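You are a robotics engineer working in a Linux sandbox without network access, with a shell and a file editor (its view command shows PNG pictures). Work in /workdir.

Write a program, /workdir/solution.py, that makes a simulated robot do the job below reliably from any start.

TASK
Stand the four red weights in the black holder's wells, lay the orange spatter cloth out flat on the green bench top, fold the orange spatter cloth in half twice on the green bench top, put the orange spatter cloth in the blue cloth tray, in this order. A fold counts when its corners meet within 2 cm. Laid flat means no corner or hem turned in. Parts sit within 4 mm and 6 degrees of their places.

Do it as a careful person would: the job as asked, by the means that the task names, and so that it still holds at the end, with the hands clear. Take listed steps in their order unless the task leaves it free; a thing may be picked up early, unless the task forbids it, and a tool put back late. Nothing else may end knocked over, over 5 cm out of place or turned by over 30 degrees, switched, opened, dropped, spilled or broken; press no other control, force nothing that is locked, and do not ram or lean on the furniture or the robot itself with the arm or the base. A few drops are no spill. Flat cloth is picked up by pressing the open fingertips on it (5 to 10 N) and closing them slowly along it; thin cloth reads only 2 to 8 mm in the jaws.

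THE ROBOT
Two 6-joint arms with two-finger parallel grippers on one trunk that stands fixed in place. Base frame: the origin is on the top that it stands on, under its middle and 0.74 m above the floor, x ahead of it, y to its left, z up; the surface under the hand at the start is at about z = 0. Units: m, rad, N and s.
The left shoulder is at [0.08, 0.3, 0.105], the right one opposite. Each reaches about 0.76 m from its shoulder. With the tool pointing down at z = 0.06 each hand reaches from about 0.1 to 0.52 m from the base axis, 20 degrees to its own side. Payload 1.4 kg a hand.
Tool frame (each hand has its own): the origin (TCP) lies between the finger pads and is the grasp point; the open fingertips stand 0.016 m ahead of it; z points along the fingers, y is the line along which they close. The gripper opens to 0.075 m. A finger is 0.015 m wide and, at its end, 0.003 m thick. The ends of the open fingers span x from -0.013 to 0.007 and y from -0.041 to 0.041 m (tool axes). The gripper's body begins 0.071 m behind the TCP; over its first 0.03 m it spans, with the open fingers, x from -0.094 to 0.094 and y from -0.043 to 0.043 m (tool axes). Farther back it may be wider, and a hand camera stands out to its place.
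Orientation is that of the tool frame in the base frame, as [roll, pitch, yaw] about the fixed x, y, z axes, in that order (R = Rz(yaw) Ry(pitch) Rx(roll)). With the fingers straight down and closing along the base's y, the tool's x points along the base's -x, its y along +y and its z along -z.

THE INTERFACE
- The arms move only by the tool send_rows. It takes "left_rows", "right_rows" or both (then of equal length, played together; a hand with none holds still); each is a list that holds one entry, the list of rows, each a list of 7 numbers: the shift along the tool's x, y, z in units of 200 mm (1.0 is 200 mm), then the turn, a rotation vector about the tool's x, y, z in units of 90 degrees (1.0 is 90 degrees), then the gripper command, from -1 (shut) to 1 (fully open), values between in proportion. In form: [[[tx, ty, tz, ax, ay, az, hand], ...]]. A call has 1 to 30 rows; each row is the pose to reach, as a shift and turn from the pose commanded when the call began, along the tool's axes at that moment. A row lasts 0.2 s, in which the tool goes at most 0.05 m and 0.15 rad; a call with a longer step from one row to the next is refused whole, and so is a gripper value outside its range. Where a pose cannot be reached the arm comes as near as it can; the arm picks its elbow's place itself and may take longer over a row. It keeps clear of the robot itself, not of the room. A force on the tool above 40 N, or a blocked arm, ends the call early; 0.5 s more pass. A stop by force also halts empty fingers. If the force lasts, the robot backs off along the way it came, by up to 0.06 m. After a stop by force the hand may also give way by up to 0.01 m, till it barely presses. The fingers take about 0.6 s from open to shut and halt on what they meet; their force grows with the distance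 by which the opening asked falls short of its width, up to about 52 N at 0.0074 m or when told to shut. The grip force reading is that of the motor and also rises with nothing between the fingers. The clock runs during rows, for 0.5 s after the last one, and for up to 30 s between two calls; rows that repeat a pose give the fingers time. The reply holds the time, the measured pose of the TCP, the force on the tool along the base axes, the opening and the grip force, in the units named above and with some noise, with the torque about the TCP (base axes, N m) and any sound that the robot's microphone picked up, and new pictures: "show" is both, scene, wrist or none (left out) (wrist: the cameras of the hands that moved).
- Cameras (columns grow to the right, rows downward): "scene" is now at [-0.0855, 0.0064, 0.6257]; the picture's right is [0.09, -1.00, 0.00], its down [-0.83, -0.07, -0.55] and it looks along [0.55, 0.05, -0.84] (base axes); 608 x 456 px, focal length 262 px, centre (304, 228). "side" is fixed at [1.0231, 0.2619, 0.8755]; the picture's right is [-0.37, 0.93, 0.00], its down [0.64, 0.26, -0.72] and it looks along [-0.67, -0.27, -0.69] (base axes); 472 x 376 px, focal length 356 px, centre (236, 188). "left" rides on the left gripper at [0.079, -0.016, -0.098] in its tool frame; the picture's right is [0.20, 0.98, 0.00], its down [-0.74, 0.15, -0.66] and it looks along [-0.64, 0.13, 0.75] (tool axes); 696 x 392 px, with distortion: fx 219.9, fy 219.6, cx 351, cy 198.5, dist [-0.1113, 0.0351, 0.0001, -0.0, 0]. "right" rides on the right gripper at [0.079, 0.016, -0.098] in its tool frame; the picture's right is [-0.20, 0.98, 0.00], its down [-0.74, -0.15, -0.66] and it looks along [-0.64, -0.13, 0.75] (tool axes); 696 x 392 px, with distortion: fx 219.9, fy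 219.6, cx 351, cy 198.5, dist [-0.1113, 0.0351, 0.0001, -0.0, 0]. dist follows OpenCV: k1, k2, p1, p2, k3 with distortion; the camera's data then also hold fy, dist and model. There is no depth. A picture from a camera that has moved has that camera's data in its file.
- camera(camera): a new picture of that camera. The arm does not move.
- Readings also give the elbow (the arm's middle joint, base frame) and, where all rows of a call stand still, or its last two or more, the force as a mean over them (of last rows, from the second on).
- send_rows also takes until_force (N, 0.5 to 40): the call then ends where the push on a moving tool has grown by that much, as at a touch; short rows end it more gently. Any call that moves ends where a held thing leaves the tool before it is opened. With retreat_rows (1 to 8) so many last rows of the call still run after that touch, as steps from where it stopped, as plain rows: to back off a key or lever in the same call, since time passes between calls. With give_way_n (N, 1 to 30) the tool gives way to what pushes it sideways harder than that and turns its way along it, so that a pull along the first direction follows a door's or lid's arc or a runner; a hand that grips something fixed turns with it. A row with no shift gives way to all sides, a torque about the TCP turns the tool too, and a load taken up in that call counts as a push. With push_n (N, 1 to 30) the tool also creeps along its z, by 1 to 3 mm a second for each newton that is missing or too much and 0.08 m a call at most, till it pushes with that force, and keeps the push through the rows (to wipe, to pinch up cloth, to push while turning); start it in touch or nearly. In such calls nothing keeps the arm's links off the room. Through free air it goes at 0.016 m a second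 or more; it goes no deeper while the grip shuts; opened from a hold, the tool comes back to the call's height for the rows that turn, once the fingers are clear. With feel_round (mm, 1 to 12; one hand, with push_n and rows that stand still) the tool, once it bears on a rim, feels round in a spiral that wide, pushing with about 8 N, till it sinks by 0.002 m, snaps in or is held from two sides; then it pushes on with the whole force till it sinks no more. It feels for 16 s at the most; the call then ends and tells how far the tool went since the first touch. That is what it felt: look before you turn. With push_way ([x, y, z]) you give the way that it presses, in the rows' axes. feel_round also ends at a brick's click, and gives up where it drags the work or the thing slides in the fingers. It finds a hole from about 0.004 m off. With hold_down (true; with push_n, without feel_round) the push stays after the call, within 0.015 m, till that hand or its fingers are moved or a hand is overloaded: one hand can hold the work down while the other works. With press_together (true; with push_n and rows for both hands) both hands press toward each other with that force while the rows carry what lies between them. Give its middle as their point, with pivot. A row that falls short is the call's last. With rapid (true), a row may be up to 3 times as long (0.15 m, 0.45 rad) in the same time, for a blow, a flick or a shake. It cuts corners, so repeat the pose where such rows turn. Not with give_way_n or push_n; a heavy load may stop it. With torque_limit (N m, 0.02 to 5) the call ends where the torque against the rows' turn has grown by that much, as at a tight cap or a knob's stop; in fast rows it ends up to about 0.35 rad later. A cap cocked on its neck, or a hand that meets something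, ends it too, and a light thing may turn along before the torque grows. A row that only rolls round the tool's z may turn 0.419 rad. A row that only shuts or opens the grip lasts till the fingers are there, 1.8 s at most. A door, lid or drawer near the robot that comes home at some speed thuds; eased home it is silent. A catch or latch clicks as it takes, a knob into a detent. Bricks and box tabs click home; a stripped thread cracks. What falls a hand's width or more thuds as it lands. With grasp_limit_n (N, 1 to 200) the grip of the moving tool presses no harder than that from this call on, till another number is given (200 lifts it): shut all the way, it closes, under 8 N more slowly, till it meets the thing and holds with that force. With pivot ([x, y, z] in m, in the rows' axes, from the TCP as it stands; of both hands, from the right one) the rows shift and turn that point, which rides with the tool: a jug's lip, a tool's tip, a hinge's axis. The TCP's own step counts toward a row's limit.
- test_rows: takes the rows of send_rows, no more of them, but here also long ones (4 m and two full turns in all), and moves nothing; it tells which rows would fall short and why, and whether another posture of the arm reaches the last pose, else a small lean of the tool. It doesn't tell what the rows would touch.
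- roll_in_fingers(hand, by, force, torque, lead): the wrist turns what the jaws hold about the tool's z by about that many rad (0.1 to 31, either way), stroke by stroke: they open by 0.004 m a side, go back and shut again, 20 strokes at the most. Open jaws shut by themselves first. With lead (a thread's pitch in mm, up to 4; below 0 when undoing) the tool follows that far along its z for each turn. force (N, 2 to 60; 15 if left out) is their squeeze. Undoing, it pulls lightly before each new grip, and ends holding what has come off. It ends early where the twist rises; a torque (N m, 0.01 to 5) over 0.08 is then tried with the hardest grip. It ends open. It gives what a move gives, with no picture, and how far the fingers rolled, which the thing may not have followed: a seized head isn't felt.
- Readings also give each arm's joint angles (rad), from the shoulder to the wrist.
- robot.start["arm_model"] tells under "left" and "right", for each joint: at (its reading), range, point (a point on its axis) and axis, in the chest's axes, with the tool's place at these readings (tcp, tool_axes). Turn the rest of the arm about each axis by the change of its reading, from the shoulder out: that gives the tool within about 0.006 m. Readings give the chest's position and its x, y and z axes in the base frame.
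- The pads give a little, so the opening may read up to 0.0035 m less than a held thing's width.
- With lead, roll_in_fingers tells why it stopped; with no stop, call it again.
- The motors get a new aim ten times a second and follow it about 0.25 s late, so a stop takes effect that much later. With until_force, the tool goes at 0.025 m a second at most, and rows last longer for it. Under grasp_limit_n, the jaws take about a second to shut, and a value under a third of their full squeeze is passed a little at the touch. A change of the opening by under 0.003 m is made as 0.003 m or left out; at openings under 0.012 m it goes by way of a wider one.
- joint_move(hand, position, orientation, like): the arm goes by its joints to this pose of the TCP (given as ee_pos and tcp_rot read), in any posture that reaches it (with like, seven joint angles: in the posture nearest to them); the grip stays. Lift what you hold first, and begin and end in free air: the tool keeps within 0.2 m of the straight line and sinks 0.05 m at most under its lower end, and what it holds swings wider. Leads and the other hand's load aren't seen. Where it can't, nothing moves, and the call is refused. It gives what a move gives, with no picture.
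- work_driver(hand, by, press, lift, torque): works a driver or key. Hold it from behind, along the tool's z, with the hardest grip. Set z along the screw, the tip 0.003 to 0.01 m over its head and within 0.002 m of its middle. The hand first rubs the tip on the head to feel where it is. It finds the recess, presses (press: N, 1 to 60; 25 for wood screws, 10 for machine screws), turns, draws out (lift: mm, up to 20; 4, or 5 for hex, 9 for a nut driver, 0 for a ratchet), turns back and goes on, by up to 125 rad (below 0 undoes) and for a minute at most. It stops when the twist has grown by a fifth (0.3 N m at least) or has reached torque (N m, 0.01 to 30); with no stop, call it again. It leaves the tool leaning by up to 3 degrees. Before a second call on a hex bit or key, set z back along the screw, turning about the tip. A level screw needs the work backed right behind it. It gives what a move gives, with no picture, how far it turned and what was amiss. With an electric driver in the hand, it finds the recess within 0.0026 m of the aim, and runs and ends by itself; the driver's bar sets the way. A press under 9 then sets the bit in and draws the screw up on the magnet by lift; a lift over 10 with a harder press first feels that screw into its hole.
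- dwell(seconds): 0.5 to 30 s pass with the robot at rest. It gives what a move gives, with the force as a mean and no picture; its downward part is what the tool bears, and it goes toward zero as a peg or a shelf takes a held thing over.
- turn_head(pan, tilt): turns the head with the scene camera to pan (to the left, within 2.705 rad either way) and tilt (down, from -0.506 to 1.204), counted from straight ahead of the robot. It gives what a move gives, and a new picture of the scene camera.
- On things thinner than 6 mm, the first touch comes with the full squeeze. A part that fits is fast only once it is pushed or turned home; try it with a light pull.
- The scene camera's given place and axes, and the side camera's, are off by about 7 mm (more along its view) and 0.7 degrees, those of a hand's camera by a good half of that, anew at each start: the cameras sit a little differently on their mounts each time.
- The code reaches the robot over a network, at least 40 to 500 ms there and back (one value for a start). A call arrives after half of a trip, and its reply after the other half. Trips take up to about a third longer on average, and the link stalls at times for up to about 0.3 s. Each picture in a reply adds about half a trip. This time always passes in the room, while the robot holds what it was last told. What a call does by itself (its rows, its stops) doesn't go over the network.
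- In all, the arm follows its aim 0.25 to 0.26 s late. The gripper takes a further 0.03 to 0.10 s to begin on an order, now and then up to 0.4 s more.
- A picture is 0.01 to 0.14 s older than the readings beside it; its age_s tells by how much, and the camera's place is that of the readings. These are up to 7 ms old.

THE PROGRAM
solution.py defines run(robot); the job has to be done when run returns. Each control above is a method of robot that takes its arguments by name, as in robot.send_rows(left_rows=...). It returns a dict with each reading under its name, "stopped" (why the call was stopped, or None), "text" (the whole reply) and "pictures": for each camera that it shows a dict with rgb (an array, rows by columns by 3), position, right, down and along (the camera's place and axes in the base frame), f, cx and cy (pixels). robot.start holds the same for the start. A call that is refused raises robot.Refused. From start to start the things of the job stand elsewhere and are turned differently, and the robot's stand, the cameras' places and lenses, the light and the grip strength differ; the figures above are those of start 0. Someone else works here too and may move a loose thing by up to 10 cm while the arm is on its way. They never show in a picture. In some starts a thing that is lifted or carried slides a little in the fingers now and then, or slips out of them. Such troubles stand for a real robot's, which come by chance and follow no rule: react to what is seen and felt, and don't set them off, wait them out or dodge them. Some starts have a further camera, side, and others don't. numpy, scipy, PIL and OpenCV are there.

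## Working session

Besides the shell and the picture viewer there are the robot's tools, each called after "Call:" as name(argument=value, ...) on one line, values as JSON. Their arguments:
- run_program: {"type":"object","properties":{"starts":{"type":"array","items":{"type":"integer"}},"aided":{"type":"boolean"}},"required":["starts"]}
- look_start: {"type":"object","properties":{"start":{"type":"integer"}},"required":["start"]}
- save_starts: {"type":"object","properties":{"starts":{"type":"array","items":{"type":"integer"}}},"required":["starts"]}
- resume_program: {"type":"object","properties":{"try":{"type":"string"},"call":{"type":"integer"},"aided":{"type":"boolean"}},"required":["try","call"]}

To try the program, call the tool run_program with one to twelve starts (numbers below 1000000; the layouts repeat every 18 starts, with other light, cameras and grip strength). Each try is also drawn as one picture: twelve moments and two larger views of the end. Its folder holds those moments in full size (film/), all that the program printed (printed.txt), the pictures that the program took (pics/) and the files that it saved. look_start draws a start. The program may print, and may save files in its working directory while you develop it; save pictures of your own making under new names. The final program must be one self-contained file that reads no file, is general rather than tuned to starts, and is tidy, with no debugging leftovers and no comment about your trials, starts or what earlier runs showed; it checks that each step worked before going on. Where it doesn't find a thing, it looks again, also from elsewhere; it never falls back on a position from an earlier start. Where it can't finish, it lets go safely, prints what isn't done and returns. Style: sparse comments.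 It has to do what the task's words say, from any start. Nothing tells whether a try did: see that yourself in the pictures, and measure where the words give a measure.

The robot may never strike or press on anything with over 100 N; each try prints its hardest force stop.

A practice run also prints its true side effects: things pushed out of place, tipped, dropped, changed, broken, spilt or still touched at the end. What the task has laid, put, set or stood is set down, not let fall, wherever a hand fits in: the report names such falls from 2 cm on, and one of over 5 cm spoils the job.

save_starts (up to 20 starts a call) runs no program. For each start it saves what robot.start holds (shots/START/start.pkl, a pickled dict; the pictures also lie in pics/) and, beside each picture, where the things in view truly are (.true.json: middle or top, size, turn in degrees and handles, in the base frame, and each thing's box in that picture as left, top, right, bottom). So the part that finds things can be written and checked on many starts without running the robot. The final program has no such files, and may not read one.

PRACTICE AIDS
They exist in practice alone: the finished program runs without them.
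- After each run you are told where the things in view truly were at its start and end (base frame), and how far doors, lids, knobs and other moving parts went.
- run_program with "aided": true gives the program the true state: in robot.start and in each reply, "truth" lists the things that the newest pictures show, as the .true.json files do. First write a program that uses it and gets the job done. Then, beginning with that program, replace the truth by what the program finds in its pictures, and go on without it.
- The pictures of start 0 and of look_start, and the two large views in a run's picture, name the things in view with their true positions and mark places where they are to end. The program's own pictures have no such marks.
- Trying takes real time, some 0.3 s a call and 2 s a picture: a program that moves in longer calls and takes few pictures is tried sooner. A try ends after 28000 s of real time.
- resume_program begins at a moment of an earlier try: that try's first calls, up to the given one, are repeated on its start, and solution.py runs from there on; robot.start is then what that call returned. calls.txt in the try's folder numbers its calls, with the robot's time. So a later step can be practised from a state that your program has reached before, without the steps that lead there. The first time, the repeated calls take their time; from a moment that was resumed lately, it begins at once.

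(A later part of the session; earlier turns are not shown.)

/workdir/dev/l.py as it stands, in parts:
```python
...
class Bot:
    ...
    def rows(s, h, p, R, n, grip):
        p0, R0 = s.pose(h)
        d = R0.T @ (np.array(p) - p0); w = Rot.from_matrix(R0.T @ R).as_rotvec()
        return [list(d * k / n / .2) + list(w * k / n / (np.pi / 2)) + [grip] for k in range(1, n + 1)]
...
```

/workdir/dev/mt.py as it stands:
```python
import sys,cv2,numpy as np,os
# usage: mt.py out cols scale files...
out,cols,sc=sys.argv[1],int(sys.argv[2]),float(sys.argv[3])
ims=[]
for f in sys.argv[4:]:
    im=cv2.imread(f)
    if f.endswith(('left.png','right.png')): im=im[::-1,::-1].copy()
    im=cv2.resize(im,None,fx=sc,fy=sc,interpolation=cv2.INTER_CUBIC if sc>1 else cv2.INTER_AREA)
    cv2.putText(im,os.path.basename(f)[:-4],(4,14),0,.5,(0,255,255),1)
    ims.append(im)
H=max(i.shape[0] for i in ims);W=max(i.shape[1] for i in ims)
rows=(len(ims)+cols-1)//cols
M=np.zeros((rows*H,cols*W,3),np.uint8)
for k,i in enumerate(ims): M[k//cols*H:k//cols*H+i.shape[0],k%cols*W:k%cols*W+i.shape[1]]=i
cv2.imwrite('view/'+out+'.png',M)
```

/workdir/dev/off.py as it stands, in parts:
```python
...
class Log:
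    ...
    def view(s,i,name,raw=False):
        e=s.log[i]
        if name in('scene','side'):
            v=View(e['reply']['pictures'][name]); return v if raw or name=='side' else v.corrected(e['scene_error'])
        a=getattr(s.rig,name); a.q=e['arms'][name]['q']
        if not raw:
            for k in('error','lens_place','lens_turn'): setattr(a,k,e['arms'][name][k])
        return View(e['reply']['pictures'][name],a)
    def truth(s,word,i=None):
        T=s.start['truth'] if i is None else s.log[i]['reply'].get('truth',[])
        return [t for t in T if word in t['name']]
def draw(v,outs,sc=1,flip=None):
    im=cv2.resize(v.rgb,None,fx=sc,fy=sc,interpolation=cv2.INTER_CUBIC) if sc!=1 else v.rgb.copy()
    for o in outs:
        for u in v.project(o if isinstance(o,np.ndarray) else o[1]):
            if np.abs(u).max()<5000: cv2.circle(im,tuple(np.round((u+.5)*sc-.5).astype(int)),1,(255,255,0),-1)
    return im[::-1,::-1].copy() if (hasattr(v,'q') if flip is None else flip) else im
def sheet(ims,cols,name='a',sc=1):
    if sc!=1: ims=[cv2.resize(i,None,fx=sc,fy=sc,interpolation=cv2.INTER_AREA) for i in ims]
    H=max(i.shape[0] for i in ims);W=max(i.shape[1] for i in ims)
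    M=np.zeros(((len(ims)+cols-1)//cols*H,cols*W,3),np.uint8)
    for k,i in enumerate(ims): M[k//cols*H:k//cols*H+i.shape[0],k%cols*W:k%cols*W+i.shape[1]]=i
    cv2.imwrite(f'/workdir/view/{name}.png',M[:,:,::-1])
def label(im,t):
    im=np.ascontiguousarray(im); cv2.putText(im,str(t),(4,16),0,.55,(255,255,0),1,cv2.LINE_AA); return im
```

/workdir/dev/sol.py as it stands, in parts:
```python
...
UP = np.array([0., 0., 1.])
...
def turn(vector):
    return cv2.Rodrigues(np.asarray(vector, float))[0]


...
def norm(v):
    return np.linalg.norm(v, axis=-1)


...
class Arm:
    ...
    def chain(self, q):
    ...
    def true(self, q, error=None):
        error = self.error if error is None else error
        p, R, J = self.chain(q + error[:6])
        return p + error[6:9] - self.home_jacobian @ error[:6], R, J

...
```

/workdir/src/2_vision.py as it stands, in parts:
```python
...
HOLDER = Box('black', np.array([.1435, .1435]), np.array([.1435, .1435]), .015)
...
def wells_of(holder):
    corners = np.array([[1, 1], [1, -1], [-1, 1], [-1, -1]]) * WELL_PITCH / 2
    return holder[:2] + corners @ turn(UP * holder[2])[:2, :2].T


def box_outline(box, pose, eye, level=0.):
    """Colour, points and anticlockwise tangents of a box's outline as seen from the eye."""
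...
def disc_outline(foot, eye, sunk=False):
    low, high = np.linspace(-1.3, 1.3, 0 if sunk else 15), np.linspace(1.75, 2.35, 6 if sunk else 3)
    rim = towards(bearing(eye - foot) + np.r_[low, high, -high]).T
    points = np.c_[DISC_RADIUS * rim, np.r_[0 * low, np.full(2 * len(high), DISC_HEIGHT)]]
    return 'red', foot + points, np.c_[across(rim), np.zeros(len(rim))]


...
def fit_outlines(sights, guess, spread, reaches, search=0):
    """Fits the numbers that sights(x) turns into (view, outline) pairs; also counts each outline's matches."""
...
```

```bash
cd /workdir && cat runs/007_start7/dbg.txt | head -8 | cut -c1-200; echo; head -60 runs/007_start10/dbg.txt | cut -c1-170; echo; grep -v "fit\|> offset" runs/007_start3/dbg.txt | cut -c1-130 | head -70
```

```text
[4 7]   fit [-0.0069  0.0017 -0.0003  0.0055 -0.0036  0.0066  0.3118 -0.3135  0.0021  0.3225  0.3966 -0.1268] [79, 78, 55, 55]
[9 24]   fit [-0.005   0.0027 -0.0009  0.0063 -0.0046  0.0077  0.311  -0.313  -0.0017  0.3217  0.3962 -0.1267] [79, 76, 57, 56]
[14 42]   fit [-0.0061  0.0012 -0.0007  0.0053 -0.0041  0.0068  0.3119 -0.3136  0.0024  0.3222  0.3964 -0.1283] [79, 76, 53, 52]
[17 54] Traceback (most recent call last):
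  File "solution.py", line 902, in g
    f(robot)
    ~^^^^^^^
  File "solution.py", line 936, in run

[4 7]   fit [-0.0038 -0.0005 -0.0098 -0.0016  0.003  -0.0106  0.3129 -0.3144  0.001   0.2943  0.4884 -0.2224] [80, 50, 56, 54]
[9 23]   fit [-0.0313 -0.0239 -0.0023  0.08    0.0002 -0.0744  0.0083  0.0112  0.0014  0.2936  0.4874 -0.2291] [34, 30, 36, 46]
[9 23]   fit [-0.0177 -0.0238  0.0034  0.011  -0.0368 -0.0148  0.0012 -0.0047  0.0025  0.3128 -0.314   0.0035] [51, 48, 57, 48]
[9 23] left [ 0.0748 -0.0129 -0.0973] [-1.7948 -1.3666 -0.1306  4.5827  0.0089 -4.2645] [0.0083 0.0112 0.0014]
[9 23] right [ 0.0776  0.011  -0.0967] [-1.0162 -1.3645  0.1952  0.6281 -2.1107 -0.8487] [ 0.0012 -0.0047  0.0025]
[11 28]   fit [ 0.3128 -0.3145 -0.0007] [80]
[11 28]   fit [ 0.2944  0.4884 -0.2216] [52]
[11 28] > fetch [[ 0.4518 -0.4225] [[ 0.579  -0.2766] [ 0.5059 -0.3017] [ 0.4636 -0.2113] [ 0.4518 -0.4225]]] 
[12 32]   fit [ 0.4497 -0.4261] [15]
[12 32] > grip [[ 0.4497 -0.4261  0.    ]] 
[16 38] RECOVER no knob in the fingers
[20 44]   fit [ 0.3127 -0.3145 -0.0004] [80]
[20 44]   fit [ 0.2945  0.4885 -0.2233] [52]
[20 44] > fetch [[ 0.4519 -0.4229] [[ 0.5791 -0.2761] [ 0.506  -0.3016] [ 0.4637 -0.2116] [ 0.4519 -0.4229]]] 
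[21 48]   fit [ 0.4498 -0.4266] [16]
[21 48] > grip [[ 0.4498 -0.4266  0.    ]] 
[24 53] RECOVER no knob in the fingers
[28 60]   fit [ 0.3129 -0.3145 -0.0002] [80]
[28 60]   fit [ 0.2945  0.4885 -0.2212] [52]
[28 60] > fetch [[ 0.4518 -0.4242] [[ 0.5792 -0.2771] [ 0.506  -0.3019] [ 0.4637 -0.2112] [ 0.4518 -0.4242]]] 
[29 64]   fit [ 0.4496 -0.4274] [16]
[29 64] > grip [[ 0.4496 -0.4274  0.    ]] 
[31 68] > carry [[ 0.2765 -0.351 ] [[ 0.5792 -0.2771] [ 0.506  -0.3019] [ 0.4637 -0.2112] [ 0.4708 -0.2277] [ 0.499  -0.3053] [ 0.5744 -0.277 ]]] 
[32 71] > seat [3] 
[33 72] > offset [view 3] 
[33 72]   fit [ 0.3144 -0.3135  0.007   0.0011] [49]
[33 72]   fit [ 0.2756 -0.3523  0.0198] [14]
[33 72] < offset [ 0.0025  0.0021 -0.0116]
[37 75] > offset [view 3] 
[37 75]   fit [ 0.3139 -0.3126  0.0116  0.0016] [48]
[37 75]   fit [ 0.2782 -0.3494  0.0198] [15]
[37 75] < offset [-0.0004 -0.0001 -0.0112]
[39 77] > offset [view 3] {'on_rim': True}
[39 77]   fit [ 0.3149 -0.3127  0.0105  0.0012] [48]
[39 77]   fit [ 0.2772 -0.3491  0.0162] [16]
[39 77] < offset [ 0.0015 -0.0005 -0.008 ]
[40 78] > offset [view 3] 
[40 78]   fit [ 0.3149 -0.3128  0.0087  0.002 ] [47]
[40 78]   fit [ 0.2771 -0.3485  0.0173] [15]
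[40 78] < offset [ 0.0017 -0.0011 -0.0083]
[44 82] > offset [view 3] 
[44 82]   fit [ 0.314  -0.3133  0.0085  0.002 ] [50]
[44 82]   fit [ 0.2803 -0.3495  0.0227] [17]
[44 82] < offset [-0.0025 -0.0006 -0.0137]
[48 85] > offset [view 3] 
[48 85]   fit [ 0.3147 -0.3145  0.0045  0.002 ] [46]
[48 85]   fit [ 0.2749 -0.3496  0.0202] [17]
[48 85] < offset [ 0.0035 -0.0015 -0.0112]
[52 88] > offset [view 3] 
[52 88]   fit [ 0.3152 -0.3138  0.0044  0.0015] [43]
[52 88]   fit [ 0.2762 -0.3506  0.0206] [17]
[52 88] < offset [ 0.0027  0.0001 -0.0121]
[54 90] > offset [view 3] {'on_rim': True}
[54 90]   fit [ 0.3145 -0.3133  0.0056  0.0007] [50]
[54 90]   fit [ 0.2816 -0.3516  0.0157] [15]
[54 90] < offset [-0.0034  0.0015 -0.008 ]
[55 92] > offset [view 3] 
[55 92]   fit [ 0.3138 -0.314   0.0051  0.0013] [45]
[55 92]   fit [ 0.2862 -0.3533  0.0231] [15]
[55 92] < offset [-0.0088  0.0026 -0.0148]

[9 27] left [ 0.083  -0.0137 -0.1064] [-0.1625 -0.2977 -0.621  -3.5688 -1.4041 -1.5015] [ 0.0006 -0.0007  0.0008]
[9 27] right [ 0.0844  0.0208 -0.0992] [-1.0503 -2.2365  1.6256  1.5168  0.5494 -9.061 ] [-0.0002 -0.0055  0.0055]
[11 32] > fetch [[ 0.3757 -0.3146] [[ 0.3757 -0.3146] [ 0.3472 -0.5675] [ 0.2826 -0.2367] [ 0.2744 -0.5334]]] 
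[12 38] > grip [[ 0.3822 -0.3229  0.    ]] 
[16 46] > carry [[ 0.2234 -0.3247] [[ 0.3472 -0.5675] [ 0.2826 -0.2367] [ 0.2744 -0.5334] [ 0.3017 -0.2436] [ 0.2784 -0.5349] [ 0.
[17 49] > seat [2] 
[18 51] < offset [-0.0023  0.0037 -0.0132]
[22 56] < offset [ 0.0002 -0.0001 -0.0126]
[24 59] < offset [ 0.0023 -0.0008 -0.0081]
[25 61] < offset [ 0.009  -0.0013 -0.0138]
[29 65] < offset [-0.0016 -0.0018 -0.0127]
[33 70] < offset [-0.0013  0.0003 -0.0128]
[36 73] < offset [ 0.0002  0.0004 -0.0122]
[38 76] < offset [-0.0042  0.0004 -0.008 ]
[39 78] < offset [-0.0041  0.001  -0.0129]
[43 82] < offset [ 0.0003  0.0005 -0.0121]
[44 86] > release [] 
[45 89] < release view
[45 89] > check [view 2] 
[45 89] < check True
[47 93] > fetch [[ 0.2826 -0.2371] [[ 0.3471 -0.5675] [ 0.2826 -0.2371] [ 0.2744 -0.5334] [ 0.2182 -0.3204]]] 
[48 98] > grip [[ 0.2881 -0.2428  0.    ]] 
[51 104] > carry [[ 0.2964 -0.3248] [[ 0.3471 -0.5675] [ 0.2744 -0.5334] [ 0.2182 -0.3204] [ 0.2855 -0.5164] [ 0.353  -0.5708]]] 
[52 107] > seat [0] 
[53 108] < offset [ 0.0002  0.0012 -0.0111]
[57 112] < offset [ 0.0009  0.0004 -0.0114]
[61 117] < offset [-0.0001 -0.0002 -0.0124]
[62 120] > release [] 
[63 124] < release view
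[63 124] > check [view 0] 
[63 124] < check True
[65 128] > fetch [[ 0.2745 -0.5338] [[ 0.3473 -0.5684] [ 0.2916 -0.32  ] [ 0.2745 -0.5338] [ 0.2182 -0.3203]]] 
[66 132] > grip [[ 0.2744 -0.537   0.    ]] 
[69 138] RECOVER no knob in the fingers
[73 145] > fetch [[ 0.2722 -0.5334] [[ 0.3472 -0.5685] [ 0.2915 -0.3199] [ 0.2722 -0.5334] [ 0.2182 -0.3205]]] 
[74 149] > grip [[ 0.2741 -0.5374  0.    ]] 
[76 154] RECOVER no knob in the fingers
[80 160] > fetch [[ 0.272  -0.5339] [[ 0.3472 -0.5675] [ 0.2915 -0.3199] [ 0.272  -0.5339] [ 0.2182 -0.3204]]] 
[81 164] > grip [[ 0.2732 -0.5383  0.    ]] 
[83 169] RECOVER no knob in the fingers
[87 175] > fetch [[ 0.272  -0.5347] [[ 0.3471 -0.5675] [ 0.2916 -0.32  ] [ 0.272  -0.5347] [ 0.2183 -0.3205]]] 
[88 179] > grip [[ 0.2725 -0.5386  0.    ]] 
[90 184] RECOVER no knob in the fingers
[94 190] > fetch [[ 0.2721 -0.5353] [[ 0.3472 -0.5675] [ 0.2915 -0.3199] [ 0.2721 -0.5353] [ 0.2182 -0.3203]]] 
[96 196] > grip [[ 0.3241 -0.4939  0.    ]] 
[99 202] RECOVER no knob in the fingers
[103 209] > fetch [[ 0.3204 -0.4886] [[ 0.3471 -0.5675] [ 0.3204 -0.4886] [ 0.2916 -0.3198] [ 0.2183 -0.3203]]] 
[104 213] > grip [[ 0.3231 -0.4942  0.    ]] 
[106 217] RECOVER no knob in the fingers
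[110 224] > fetch [[ 0.3205 -0.4891] [[ 0.3472 -0.5675] [ 0.3205 -0.4891] [ 0.2916 -0.32  ] [ 0.2182 -0.3204]]] 
[111 228] > grip [[ 0.323  -0.4949  0.    ]] 
[113 232] RECOVER no knob in the fingers
[117 239] > fetch [[ 0.3202 -0.489 ] [[ 0.3473 -0.5684] [ 0.3202 -0.489 ] [ 0.2915 -0.3199] [ 0.2182 -0.3204]]] 
[118 243] > grip [[ 0.3218 -0.4953  0.    ]] 
[120 247] RECOVER no knob in the fingers
[124 254] > fetch [[ 0.3188 -0.4913] [[ 0.3472 -0.5679] [ 0.3188 -0.4913] [ 0.2916 -0.32  ] [ 0.2182 -0.3204]]] 
[125 258] > grip [[ 0.3209 -0.497   0.    ]] 
[128 264] RECOVER no knob in the fingers
[132 270] > fetch [[ 0.3176 -0.4919] [[ 0.3471 -0.5684] [ 0.3176 -0.4919] [ 0.2915 -0.3199] [ 0.2182 -0.3204]]] 
[133 274] > grip [[ 0.3199 -0.4978  0.    ]] 
[135 279] RECOVER no knob in the fingers
[139 286] > fetch [[ 0.3171 -0.4927] [[ 0.3472 -0.5675] [ 0.3171 -0.4927] [ 0.2915 -0.3199] [ 0.2183 -0.3205]]] 
[140 290] > grip [[ 0.3186 -0.4985  0.    ]] 
[142 295] RECOVER no knob in the fingers
[146 301] > fetch [[ 0.315  -0.4943] [[ 0.3471 -0.5674] [ 0.315  -0.4943] [ 0.2916 -0.32  ] [ 0.2182 -0.3204]]] 
[147 305] > grip [[ 0.3175 -0.5004  0.    ]] 
[149 310] RECOVER no knob in the fingers
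[153 316] > fetch [[ 0.3147 -0.4945] [[ 0.3471 -0.5674] [ 0.3147 -0.4945] [ 0.2915 -0.3199] [ 0.2183 -0.3203]]] 
[154 320] > grip [[ 0.3169 -0.5009  0.    ]] 
[156 325] > carry [[ 0.2233 -0.3977] [[ 0.3471 -0.5674] [ 0.2915 -0.3199] [ 0.2183 -0.3203] [ 0.347  -0.5714]]] 
```

```bash
cd /workdir && ls runs/007_start7/pics/*.png | tr '\n' ' '; python3 dev/mt.py a 3 0.6 $(ls runs/007_start7/pics/*_{left,right}.png | sed -n '2,4p;6,14p')
```

```text
runs/007_start7/pics/000_left.png runs/007_start7/pics/000_right.png runs/007_start7/pics/000_scene.png runs/007_start7/pics/000_side.png runs/007_start7/pics/005_scene.png runs/007_start7/pics/006_left.png runs/007_start7/pics/006_right.png runs/007_start7/pics/008_left.png runs/007_start7/pics/009_left.png runs/007_start7/pics/012_scene.png runs/007_start7/pics/013_left.png runs/007_start7/pics/013_right.png runs/007_start7/pics/015_left.png runs/007_start7/pics/016_left.png runs/007_start7/pics/019_scene.png runs/007_start7/pics/020_left.png runs/007_start7/pics/020_right.png runs/007_start7/pics/022_left.png runs/007_start7/pics/023_left.png 
```

View /workdir/view/a.png

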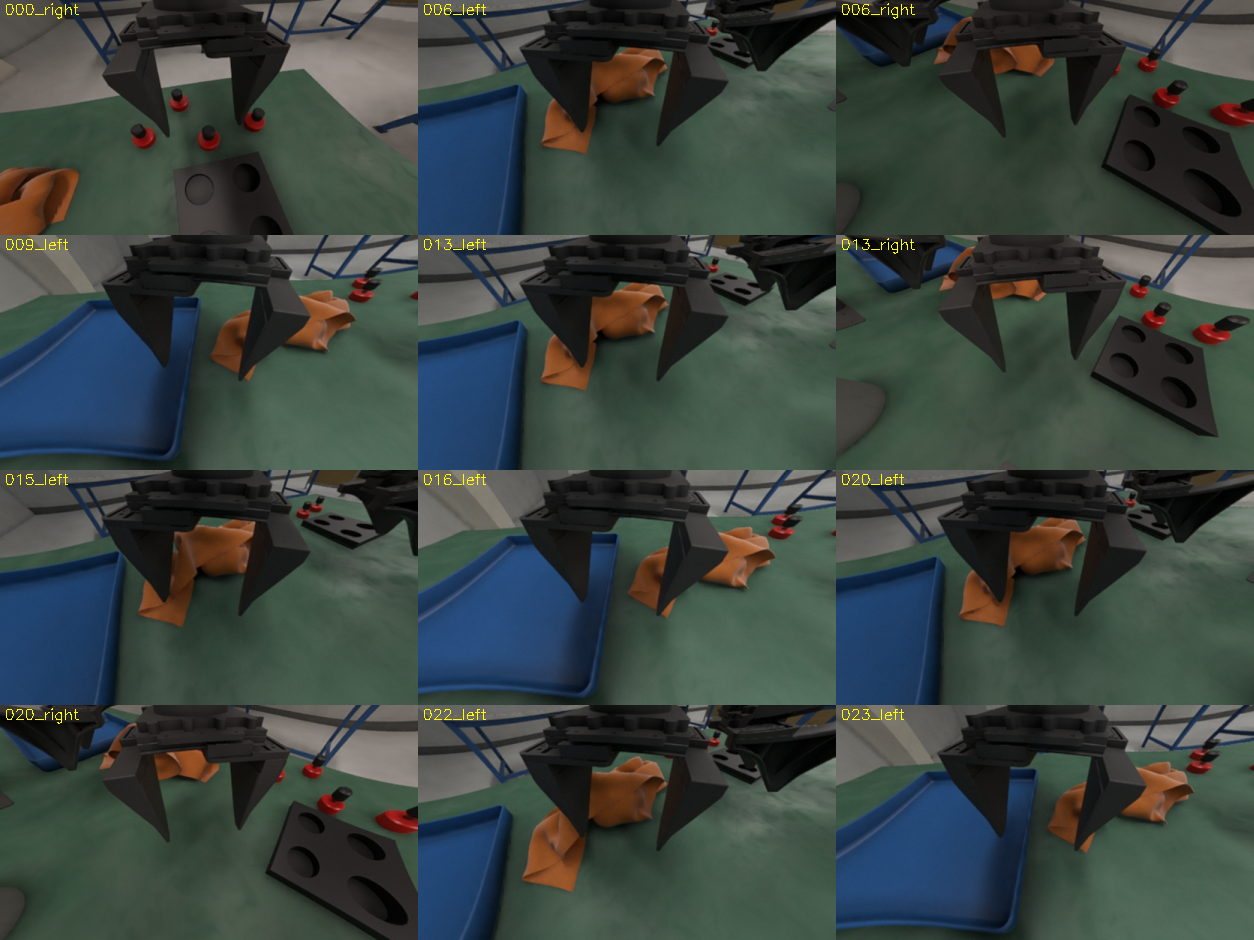

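```bash
cd /workdir/dev && cat > t3.py <<'E'
from off import *
L=Log('../runs/007_start10'); a=L.rig.right
for e in L.log[12:56]:
    r=e['reply']
    if 'right_width' not in r: continue
    s=e['arms']['right']; a.error=s['error']
    p=a.true(s['q'])[0]; g=a.true(s['goal_q'])[0]
    print(e['n'],e['name'][:4],'w %.4f f %.0f'%(r['right_width'],r['right_grip_force']),'goal',g*1e3,'err',np.round((p-g)*1e3,1),'dq',np.round((s['q']-s['goal_q'])*1e3).astype(int),'way',np.round(s['way'][:4],1),'sag',np.round(s['sag'][:4]*1e3).astype(int),'lag',np.round(s['lag'][:4]*1e3).astype(int),s['press'],round(r['right_contact_force'][2]))
L=Log('../runs/007_start3')
print([(e['n'],e['reply']['right_width']) for e in L.log if e['arms']['right']['jaw']==0 and 'right_width' in e['reply']][::3])
E
python3 t3.py | sed 's/  */ /g'
```

```text
13 send w 0.0520 f 0 goal [ 449.6723 -426.0759 36.9999] err [ 2.1 -0.5 4.2] dq [ 0 -6 -7 1 -2 -6] way [-1. 1. 1. -1.] sag [ 0 -1 -3 -1] lag [ 6 11 15 12] 0.0 2
14 send w 0.0520 f 0 goal [ 449.6723 -426.0759 36.9999] err [-2.7 0.9 -2.5] dq [ 0 -3 16 -6 -2 -4] way [-1. 1. 1. -1.] sag [ 0 7 6 -2] lag [ 6 12 16 12] 0.0 0
15 send w 0.0520 f 0 goal [ 449.6723 -426.0759 36.9999] err [-1.7 1. -2.6] dq [ 0 3 7 0 -1 3] way [-1. 1. -1. 1.] sag [ 0 10 6 -2] lag [ 6 12 16 12] 0.0 -2
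16 send w 0.0387 f 49 goal [ 449.6723 -426.0759 36.9999] err [-1.5 1. -2.2] dq [1 4 4 2 1 9] way [-1. 1. -1. 1.] sag [ 0 10 6 -2] lag [ 6 12 16 12] 0.0 0
17 send w 0.0449 f 0 goal [ 448.1394 -425.0413 99.9809] err [ 2.2 -2.6 -5.8] dq [-2 19 -8 -5 10 15] way [-1. 1. -1. 1.] sag [ 0 10 6 -2] lag [ 6 12 16 12] 0.0 -1
18 join w 0.0449 f 0 goal [ 448.1394 -425.0413 99.9809] err [ 0.6 -0.2 -4.9] dq [ 1 22 -15 10 7 14] way [-1. 1. -1. 1.] sag [ 0 10 6 -2] lag [ 6 12 16 12] 0.0 0
19 send w 0.0449 f 0 goal [ 93.6361 -578.0581 139.9952] err [-1.5 1.6 -6.1] dq [-2 15 9 1 6 8] way [-1. -1. 1. -0.7] sag [ 0 10 6 -2] lag [ 6 12 16 12] 0.0 0
21 send w 0.0519 f 0 goal [ 448.2053 -421.7586 91.8535] err [ 0.5 2.7 -7.1] dq [ 5 11 12 -11 -5 1] way [ 0.9 1. 1. -1. ] sag [ 0 10 6 -2] lag [ 6 12 16 12] 0.0 1
22 send w 0.0519 f 0 goal [ 449.7531 -426.5672 36.9999] err [-2. 1.2 1.5] dq [ 1 -3 -1 11 -2 -1] way [-1. 1. 1. -1.] sag [-1 9 4 0] lag [ 5 11 14 10] 0.0 1
23 send w 0.0519 f 0 goal [ 449.7531 -426.5672 36.9999] err [ 0.8 -0.5 -1. ] dq [ 0 1 3 -7 3 0] way [-1. 1. 1. -1.] sag [ -2 12 5 -13] lag [ 5 11 14 12] 0.0 3
24 send w 0.0387 f 50 goal [ 449.7531 -426.5672 36.9999] err [ 0.5 0.2 -3.6] dq [ -1 2 11 -15 -3 -1] way [-1. 1. 1. -1.] sag [ -2 12 5 -13] lag [ 5 11 14 12] 0.0 4
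25 send w 0.0450 f 0 goal [ 450.2578 -426.3878 99.9797] err [ 1.6 -4.4 -14.1] dq [ -6 19 26 -36 9 5] way [-1. 1. -1. 1.] sag [ -2 12 5 -13] lag [ 5 11 14 12] 0.0 -2
26 join w 0.0450 f 0 goal [ 450.2578 -426.3878 99.9797] err [ -1.4 -0.7 -12.6] dq [ 0 17 25 -17 7 4] way [-1. 1. -1. 1.] sag [ -2 12 5 -13] lag [ 5 11 14 12] 0.0 -2
27 send w 0.0450 f 0 goal [ 93.636 -578.0581 139.9952] err [-3.4 -4.1 -4.2] dq [-4 21 -4 -8 19 11] way [-1. -1. 1. -0.4] sag [ -2 12 5 -13] lag [ 5 11 14 12] 0.0 2
29 send w 0.0520 f 0 goal [ 448.1677 -423.074 91.8535] err [ -0.6 2.1 -11.2] dq [ 5 12 28 -22 3 9] way [ 0.9 1. 1. -1. ] sag [ -2 12 5 -13] lag [ 5 11 14 12] 0.0 -1
30 send w 0.0520 f 0 goal [ 449.6487 -427.4343 36.9999] err [ 0.1 -1.1 0.5] dq [-2 -3 2 -4 3 9] way [-1. 1. 1. -1.] sag [ -3 10 1 -10] lag [ 5 9 11 9] 0.0 2
31 send w 0.0211 f 49 goal [ 449.6487 -427.4343 36.9999] err [ 0.3 -2.1 0.6] dq [-3 -3 2 -5 6 8] way [-1. 1. 1. -1.] sag [-2 11 1 -9] lag [ 4 10 10 8] 0.0 4
32 send w 0.0211 f 49 goal [ 277.6379 -351.2612 67.6211] err [ 0.6 -2.3 -4.7] dq [ -6 19 3 -11 5 3] way [ 1. -1. 1. 0.1] sag [-2 11 1 -9] lag [ 4 10 10 8] 0.0 -1
33 send w 0.0211 f 50 goal [ 277.6404 -351.2615 60.6213] err [-0.3 -0.6 -4.5] dq [ 0 15 6 -10 6 8] way [ 1. 1. 1. -1.] sag [-1 8 0 -7] lag [ 5 13 10 8] 0.0 -1
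34 send w 0.0211 f 50 goal [ 279.8211 -349.693 56.4506] err [ 0.4 -0.8 -1.4] dq [-1 4 2 -5 4 5] way [ 1. 1. 1. -1.] sag [-1 6 -1 -6] lag [ 5 10 9 7] 0.0 0
35 send w 0.0211 f 49 goal [ 279.8211 -349.693 56.4506] err [ 0.4 0.3 -1.3] dq [ 1 3 2 -5 1 4] way [ 1. -1. 1. 1.] sag [ 0 5 -3 -5] lag [ 5 10 9 6] 0.0 -1
36 send w 0.0211 f 49 goal [ 279.8211 -349.693 56.4506] err [ 0.3 0.4 -1.3] dq [ 2 3 3 -5 1 3] way [ 1. -1. 1. 1.] sag [-1 2 -5 0] lag [ 5 10 9 6] 0.0 -1
38 send w 0.0211 f 49 goal [ 279.6868 -349.3609 43.9223] err [-2.2 0.5 5.7] dq [ 1 -8 -15 31 2 2] way [ 1. 1. 1. -1.] sag [-1 2 -5 0] lag [ 5 10 9 6] 4.0 12
40 send w 0.0211 f 49 goal [ 277.4879 -348.8639 53.5861] err [-0.2 0.6 -3.2] dq [ 1 8 6 -9 -2 3] way [ 1. -1. -1. 1.] sag [-1 2 -5 0] lag [ 5 10 9 6] 0.0 -4
41 send w 0.0211 f 48 goal [ 278.9553 -349.3855 54.1106] err [-1.8 1. -3.8] dq [ 2 4 13 -9 -2 -1] way [ 0.7 0.8 -1. 1. ] sag [-1 0 -6 1] lag [ 5 11 9 7] 0.0 -3
42 send w 0.0211 f 48 goal [ 278.9553 -349.3855 54.1106] err [ 1.5 -0. 0.9] dq [ 1 4 -7 2 -2 -2] way [ 0.7 -1. -1. 1. ] sag [ -3 0 -21 12] lag [ 5 10 11 9] 0.0 -4
43 send w 0.0211 f 49 goal [ 278.9553 -349.3855 54.1106] err [ 1.5 -0. 1.3] dq [ 1 2 -8 3 -2 -2] way [ 0.7 -1. 1. 1. ] sag [ -4 -4 -21 9] lag [ 5 10 11 9] 0.0 -2
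45 send w 0.0211 f 49 goal [ 277.9679 -349.9716 53.7769] err [ 2.2 -0.4 1.5] dq [ 1 4 -10 3 1 1] way [-0.3 -1. 1. 0.6] sag [ -4 -4 -21 9] lag [ 5 10 11 9] 0.0 -1
46 send w 0.0211 f 48 goal [ 277.9679 -349.9716 53.7769] err [ 2.2 -0.6 1.4] dq [ 0 4 -10 3 1 1] way [-0.3 -1. 1. -1. ] sag [-4 -8 -9 9] lag [ 5 11 13 8] 0.0 -2
47 send w 0.0211 f 48 goal [ 277.9679 -349.9716 53.7769] err [-2.5 0.5 -0.9] dq [ 0 -1 6 3 0 1] way [-0.3 -1. 1. -1. ] sag [ -4 -12 1 6] lag [ 5 11 13 8] 0.0 0
49 send w 0.0211 f 48 goal [ 278.8957 -351.0181 53.5906] err [-3. -0.3 -1. ] dq [-3 -5 9 1 0 -5] way [-1. 0.5 -0.2 -1. ] sag [ -4 -12 1 6] lag [ 5 11 13 8] 0.0 -2
50 send w 0.0211 f 49 goal [ 278.8957 -351.0181 53.5906] err [-2.6 0.7 -1. ] dq [ 1 -4 9 1 0 -2] way [ 1. 0.5 -0.2 -1. ] sag [ -4 -7 -10 5] lag [ 5 11 13 9] 0.0 -2
51 send w 0.0211 f 48 goal [ 278.8957 -351.0181 53.5906] err [-2.1 0.4 -0.7] dq [ 0 -3 7 1 0 -1] way [ 1. 0.5 -0.2 -1. ] sag [ -5 -3 -18 4] lag [ 5 11 13 9] 0.0 -3
53 send w 0.0211 f 49 goal [ 279.3957 -350.5081 40.7927] err [ 1.7 -0.7 8.7] dq [ -1 -13 -25 29 0 -3] way [ 1. 1. 1. -1.] sag [ -5 -3 -18 4] lag [ 5 11 13 9] 4.0 13
55 send w 0.0211 f 48 goal [ 281.0935 -351.2191 53.5216] err [ 4.3 -1.6 3.4] dq [-3 -7 -9 -6 -1 -3] way [ 0.6 -1. -1. 1. ] sag [ -5 -3 -18 4] lag [ 5 11 13 9] 0.0 -3
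56 send w 0.0211 f 48 goal [ 276.6636 -350.2566 53.9977] err [ 4.4 -1.3 0.8] dq [ -2 9 -12 -5 -1 -3] way [ 0.5 -1. 1. 1. ] sag [ -4 -2 -17 5] lag [ 5 10 12 10] 0.0 -1
[(16, 0.0211), (19, 0.0211), (23, 0.0211), (27, 0.0211), (31, 0.0211), (35, 0.0211), (40, 0.0211), (44, 0.0211), (53, 0.0211), (56, 0.0211), (60, 0.0211), (76, 0.0387), (99, 0.0386), (120, 0.0384), (142, 0.0386), (157, 0.021), (160, 0.021), (164, 0.021), (168, 0.021), (173, 0.021), (176, 0.021), (180, 0.021), (184, 0.021), (194, 0.0211), (210, 0.0386)]
```

```bash
cd /workdir/dev && cat > t4.py <<'E'
from off import *
for d in ['007_start1','007_start3','007_start10']:
    L=Log('../runs/'+d); a=L.rig.right
    prev=None; rows={}
    for e in L.log:
        r=e['reply']
        if e['name']!='send_rows' : continue
        s=e['arms']['right']
        dq=(s['q']-s['goal_q']-s['sag']-s['lag']*s['way'])*1e3
        g=a.chain(s['goal_q'])[0]; reach=norm(g[:2]-a.base)
        if prev is not None and not s['press']:
            mv=s['goal_q']-prev['goal_q']; gp=a.chain(prev['goal_q'])[0]
            if abs(s['jaw']-.052)<1e-6 and g[2]<.06 and gp[2]-g[2]>.02: rows.setdefault('down',[]).append((reach,dq,s['way']))
            elif g[2]-gp[2]>.02 and norm(mv[0:1])<.05: rows.setdefault('up',[]).append((reach,dq,s['way']))
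        prev=s
    for k,v in rows.items():
        for reach,dq,w in sorted(v,key=lambda x:x[0])[::max(1,len(v)//5)]: print(d[4:],k,'%.2f'%reach,np.round(dq).astype(int),np.round(w).astype(int))
E
python3 t4.py | sed 's/  */ /g'; grep -n "feel\|TEXT\|check\|STOP" ../runs/007_start{1,10}/dbg.txt | cut -c1-260 | head -30
```

```text
start1 down 0.21 [ -5 -19 -7 13 -10 -15] [ 0 1 1 -1 1 1]
start1 down 0.41 [ 7 -27 -4 7 -12 -16] [-1 1 1 -1 1 0]
start1 down 0.42 [ 4 -25 -11 16 -9 -2] [-1 1 1 -1 1 0]
start1 down 0.45 [ 1 -17 -36 34 -10 3] [-1 1 1 -1 1 -1]
start1 down 0.50 [ 5 -26 -11 14 -8 7] [-1 1 1 -1 0 -1]
start1 down 0.51 [ 1 -32 8 3 -8 8] [-1 1 1 -1 0 -1]
start1 up 0.21 [ -6 11 4 -10 -5 2] [ 1 -1 -1 1 1 0]
start1 up 0.22 [ 5 2 29 -23 7 9] [-1 -1 -1 1 -1 -1]
start1 up 0.29 [ -4 9 30 -31 -3 -6] [ 1 -1 -1 1 1 1]
start1 up 0.41 [ 1 -36 9 -16 0 0] [-1 1 -1 1 1 0]
start1 up 0.45 [ -2 -5 14 -20 0 6] [-1 1 -1 1 1 -1]
start1 up 0.50 [ -1 38 -60 -3 -3 7] [ 1 1 -1 1 0 -1]
start3 down 0.19 [ -6 -8 -14 13 -12 -12] [ 1 1 1 -1 0 1]
start3 down 0.31 [ 3 -17 -14 14 -9 -12] [-1 1 1 -1 1 0]
start3 down 0.33 [ 2 -18 -12 16 -9 -12] [-1 1 1 -1 1 1]
start3 down 0.33 [ 3 -17 -11 15 -9 -12] [-1 1 1 -1 1 1]
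start3 down 0.34 [ 3 -19 -11 16 -9 -10] [-1 1 1 -1 1 1]
start3 down 0.34 [ 7 -16 -19 19 -9 -11] [-1 1 1 -1 1 1]
start3 up 0.17 [ 5 7 16 -22 4 -9] [-1 -1 -1 1 0 1]
start3 up 0.31 [ 3 14 22 -23 -7 -3] [-1 -1 -1 1 1 1]
start3 up 0.33 [ 3 36 31 -36 -3 1] [ 1 -1 -1 1 1 1]
start3 up 0.33 [ 3 37 24 -37 -1 -1] [-1 -1 -1 1 1 1]
start3 up 0.34 [ -2 29 38 -40 5 2] [-1 -1 -1 1 -1 1]
start3 up 0.34 [ 3 36 27 -34 6 2] [-1 -1 -1 1 -1 1]
start10 down 0.21 [ -3 -11 -14 17 -9 -7] [ 1 1 1 -1 1 1]
start10 down 0.36 [ 6 -24 -6 9 -9 4] [-1 1 1 -1 0 -1]
start10 down 0.37 [ -8 -24 -4 8 -6 8] [ 1 1 1 -1 1 -1]
start10 down 0.41 [ 7 -22 -19 22 -8 -4] [-1 1 1 -1 0 0]
start10 down 0.41 [ 7 -21 -19 20 -8 2] [-1 1 1 -1 0 -1]
start10 down 0.44 [ 6 -17 -13 13 -7 5] [-1 1 1 -1 0 -1]
start10 down 0.52 [ 5 -24 23 16 -7 7] [-1 1 -1 -1 0 -1]
start10 up 0.21 [ -5 12 14 -17 6 -6] [ 1 -1 -1 1 -1 1]
start10 up 0.22 [ 1 5 48 -23 29 1] [ 1 -1 -1 1 -1 -1]
start10 up 0.29 [ 2 6 17 -19 6 4] [-1 -1 -1 1 -1 0]
start10 up 0.30 [ -6 17 -4 -6 -10 -10] [ 1 -1 1 1 1 1]
start10 up 0.41 [ 4 -3 2 -15 0 0] [-1 1 -1 1 1 1]
start10 up 0.41 [ 0 -8 21 -27 3 0] [ 1 1 -1 1 0 1]
../runs/007_start1/dbg.txt:33:[37 74] > check [view 2] 
../runs/007_start1/dbg.txt:36:[37 74] < check True
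../runs/007_start1/dbg.txt:74:[77 145] > check [view 3] 
../runs/007_start1/dbg.txt:77:[77 145] < check False
../runs/007_start1/dbg.txt:81:[80 153] > check [view 3] 
../runs/007_start1/dbg.txt:84:[80 153] < check False
../runs/007_start1/dbg.txt:111:[105 193] > check [view 0] 
../runs/007_start1/dbg.txt:114:[105 193] < check True
../runs/007_start1/dbg.txt:140:[126 225] > check [view 3] 
../runs/007_start1/dbg.txt:143:[126 225] < check False
../runs/007_start1/dbg.txt:147:[129 232] > check [view 3] 
../runs/007_start1/dbg.txt:150:[129 232] < check True
../runs/007_start1/dbg.txt:194:[179 323] > check [view 1] 
../runs/007_start1/dbg.txt:197:[179 323] < check True
../runs/007_start10/dbg.txt:77:[66 101] > feel_into_well [] 
../runs/007_start10/dbg.txt:78:[67 118] TEXT the right tool went since the first touch: [-0.0008, -0.0015, -0.0003]
../runs/007_start10/dbg.txt:83:[72 128] > check [view 3] 
../runs/007_start10/dbg.txt:86:[72 128] < check False
../runs/007_start10/dbg.txt:98:[86 156] STOPPED stopped in row 8 (right hand): the held thing left the tool; the commanded pose is now the measured one
../runs/007_start10/dbg.txt:117:[102 182] > check [view 3] 
../runs/007_start10/dbg.txt:120:[102 182] < check True
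../runs/007_start10/dbg.txt:133:[118 217] STOPPED stopped in row 8 (right hand): the held thing left the tool; the commanded pose is now the measured one
../runs/007_start10/dbg.txt:162:[147 266] > check [view 2] 
../runs/007_start10/dbg.txt:165:[147 266] < check True
../runs/007_start10/dbg.txt:185:[164 306] > check [view 1] 
../runs/007_start10/dbg.txt:188:[164 306] < check True
../runs/007_start10/dbg.txt:214:[186 339] > check [view 0] 
../runs/007_start10/dbg.txt:217:[186 339] < check True
```

```bash
cd /workdir/dev && sed -n '70,84p;137,150p' ../runs/007_start1/dbg.txt | cut -c1-120; cat > t5.py <<'E'
from off import *
ims=[]
for d,ns in (('007_start1',(37,77,80,126,129)),('007_start10',(37,39,54,72,102))):
    L=Log('../runs/'+d)
    for n in ns:
        v=L.view(n-1,'right'); 
        T=[(t['centre'],t.get('tilt')) for t in L.truth('weight',n-1) if t['centre'][2]>.025]
        print(d,n,T)
        ims.append(label(cv2.resize(np.clip(v.rgb[20:260,230:490]*1.4,0,255).astype(np.uint8)[::-1,::-1],None,fx=1.2,fy=1.2),n))
sheet(ims,5)
E
python3 t5.py
```

```text
[75 140]   fit [ 0.2708 -0.3476  0.0227] [17]
[75 140] < offset [ 0.0065 -0.0002 -0.0143]
[76 143] > release [] 
[77 145] < release view
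[77 145] > check [view 3] 
[77 145]   fit [ 0.312  -0.3117  0.0058  0.0015] [51]
[77 145]   fit [ 0.2713 -0.3474] [12]
[77 145] < check False
[79 149]   fit [ 0.3116 -0.3128  0.0044] [80]
[79 149]   fit [0.2634 0.3524 0.0246] [59]
[79 149] > fetch [[ 0.2705 -0.3449] [[ 0.5564 -0.2624] [ 0.412  -0.5107] [ 0.2705 -0.3449] [ 0.2701 -0.2712]]] 
[80 153] > check [view 3] 
[80 153]   fit [ 0.3122 -0.3114  0.007   0.001 ] [53]
[80 153]   fit [ 0.2713 -0.3475] [12]
[80 153] < check False
[124 220] < offset [ 0.001  -0.0002 -0.0141]
[125 222] > release [] 
[126 225] < release view
[126 225] > check [view 3] 
[126 225]   fit [ 0.3107 -0.3117  0.0022  0.0019] [52]
[126 225]   fit [ 0.2705 -0.3475] [12]
[126 225] < check False
[128 228]   fit [ 0.3113 -0.313  -0.0014] [80]
[128 228]   fit [0.2634 0.3524 0.0248] [59]
[128 228] > fetch [[ 0.2705 -0.3449] [[ 0.5564 -0.2618] [ 0.3437 -0.2716] [ 0.2701 -0.2713] [ 0.2705 -0.3449]]] 
[129 232] > check [view 3] 
[129 232]   fit [ 0.307  -0.3113  0.0108  0.0017] [53]
[129 232]   fit [ 0.2706 -0.3472] [12]
[129 232] < check True
007_start1 37 [([0.272, -0.273, 0.028], 0)]
007_start1 77 [([0.274, -0.346, 0.028], 0), ([0.272, -0.273, 0.028], 0)]
007_start1 80 [([0.274, -0.346, 0.028], 0), ([0.272, -0.273, 0.028], 0)]
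007_start1 126 [([0.346, -0.274, 0.028], 0), ([0.274, -0.346, 0.028], 0), ([0.272, -0.273, 0.028], 0)]
007_start1 129 [([0.346, -0.274, 0.028], 0), ([0.274, -0.346, 0.028], 0), ([0.272, -0.273, 0.028], 0)]
007_start10 37 [([0.278, -0.346, 0.044], 0)]
007_start10 39 [([0.275, -0.346, 0.039], 6)]
007_start10 54 [([0.28, -0.348, 0.04], 7)]
007_start10 72 [([0.273, -0.348, 0.028], 0)]
007_start10 102 [([0.274, -0.346, 0.028], 0)]
```

View /workdir/view/a.png

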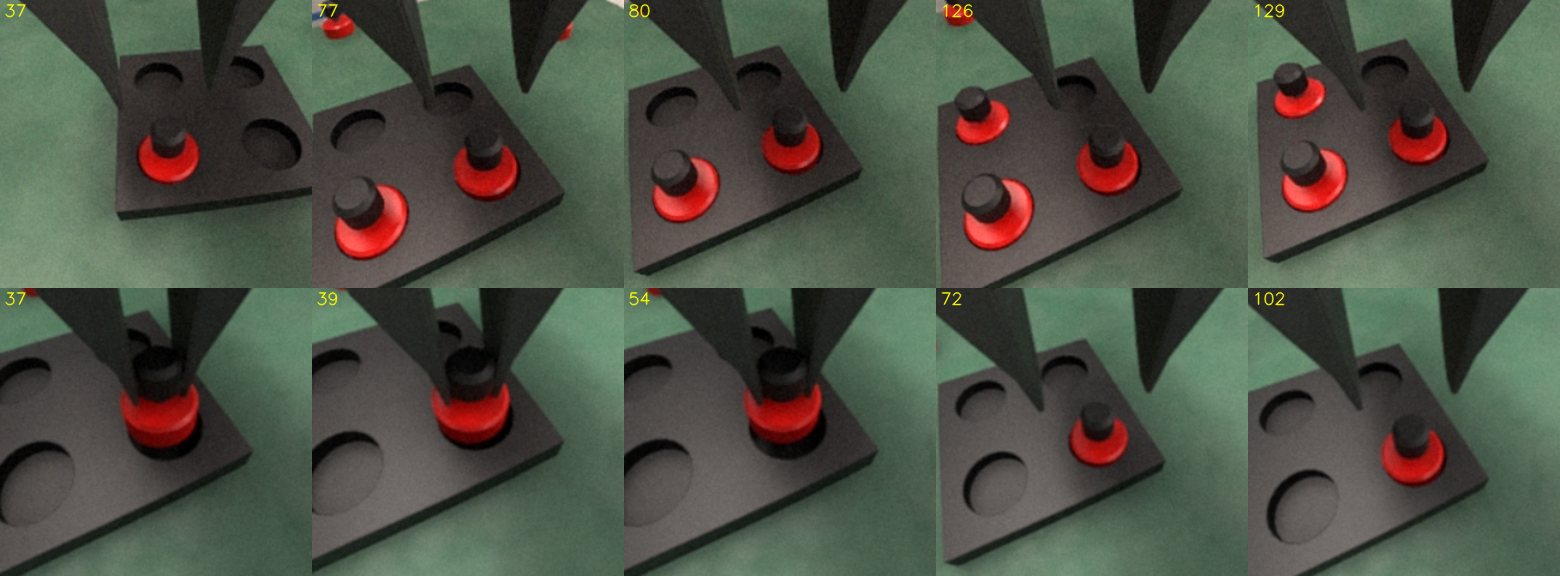

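```bash
cd /workdir/dev && cat > t6.py <<'E'
from off import *
ims=[]
def circ(c,r,z): 
    a=np.linspace(0,2*np.pi,40); return np.c_[c[0]+r*np.cos(a),c[1]+r*np.sin(a),np.full(40,z)]
for d,n,foot in (('007_start10',37,(.2782,-.3494,.0198)),('007_start1',126,None)):
    L=Log('../runs/'+d); v=L.view(n-1,'right')
    x,c=fit_outlines(lambda x:[(v,box_outline(HOLDER,x[:3],v.place,x[3]))],np.array([.312,-.313,0,0]),np.array([.004,.004,.015,.002]),(8,4,2))
    print(x,c,v.place)
    outs=[box_outline(HOLDER,x[:3],v.place,x[3])]+[circ(w,.0215,x[3]+.015) for w in wells_of(x)]
    sq=np.array([[1,1],[1,-1],[-1,-1],[-1,1],[1,1]])*.07175@turn(UP*x[2])[:2,:2].T+x[:2]
    outs+=[np.c_[np.linspace(a,b,15),np.full(15,x[3]+.015)] for a,b in zip(sq,sq[1:])]
    if foot: outs.append(disc_outline(np.array(foot),v.place))
    v.rgb=np.clip(v.rgb*1.6,0,255).astype(np.uint8)
    im=draw(v,outs,3,flip=False)[20*3:230*3,250*3:550*3][::-1,::-1]
    ims.append(im)
sheet(ims,2)
E
python3 t6.py
```

```text
[ 0.3139 -0.3126  0.0114  0.0016] [48] [ 0.2008 -0.3192  0.1463]
[ 0.3107 -0.3117  0.0022  0.0019] [52] [ 0.1941 -0.3124  0.1809]
```

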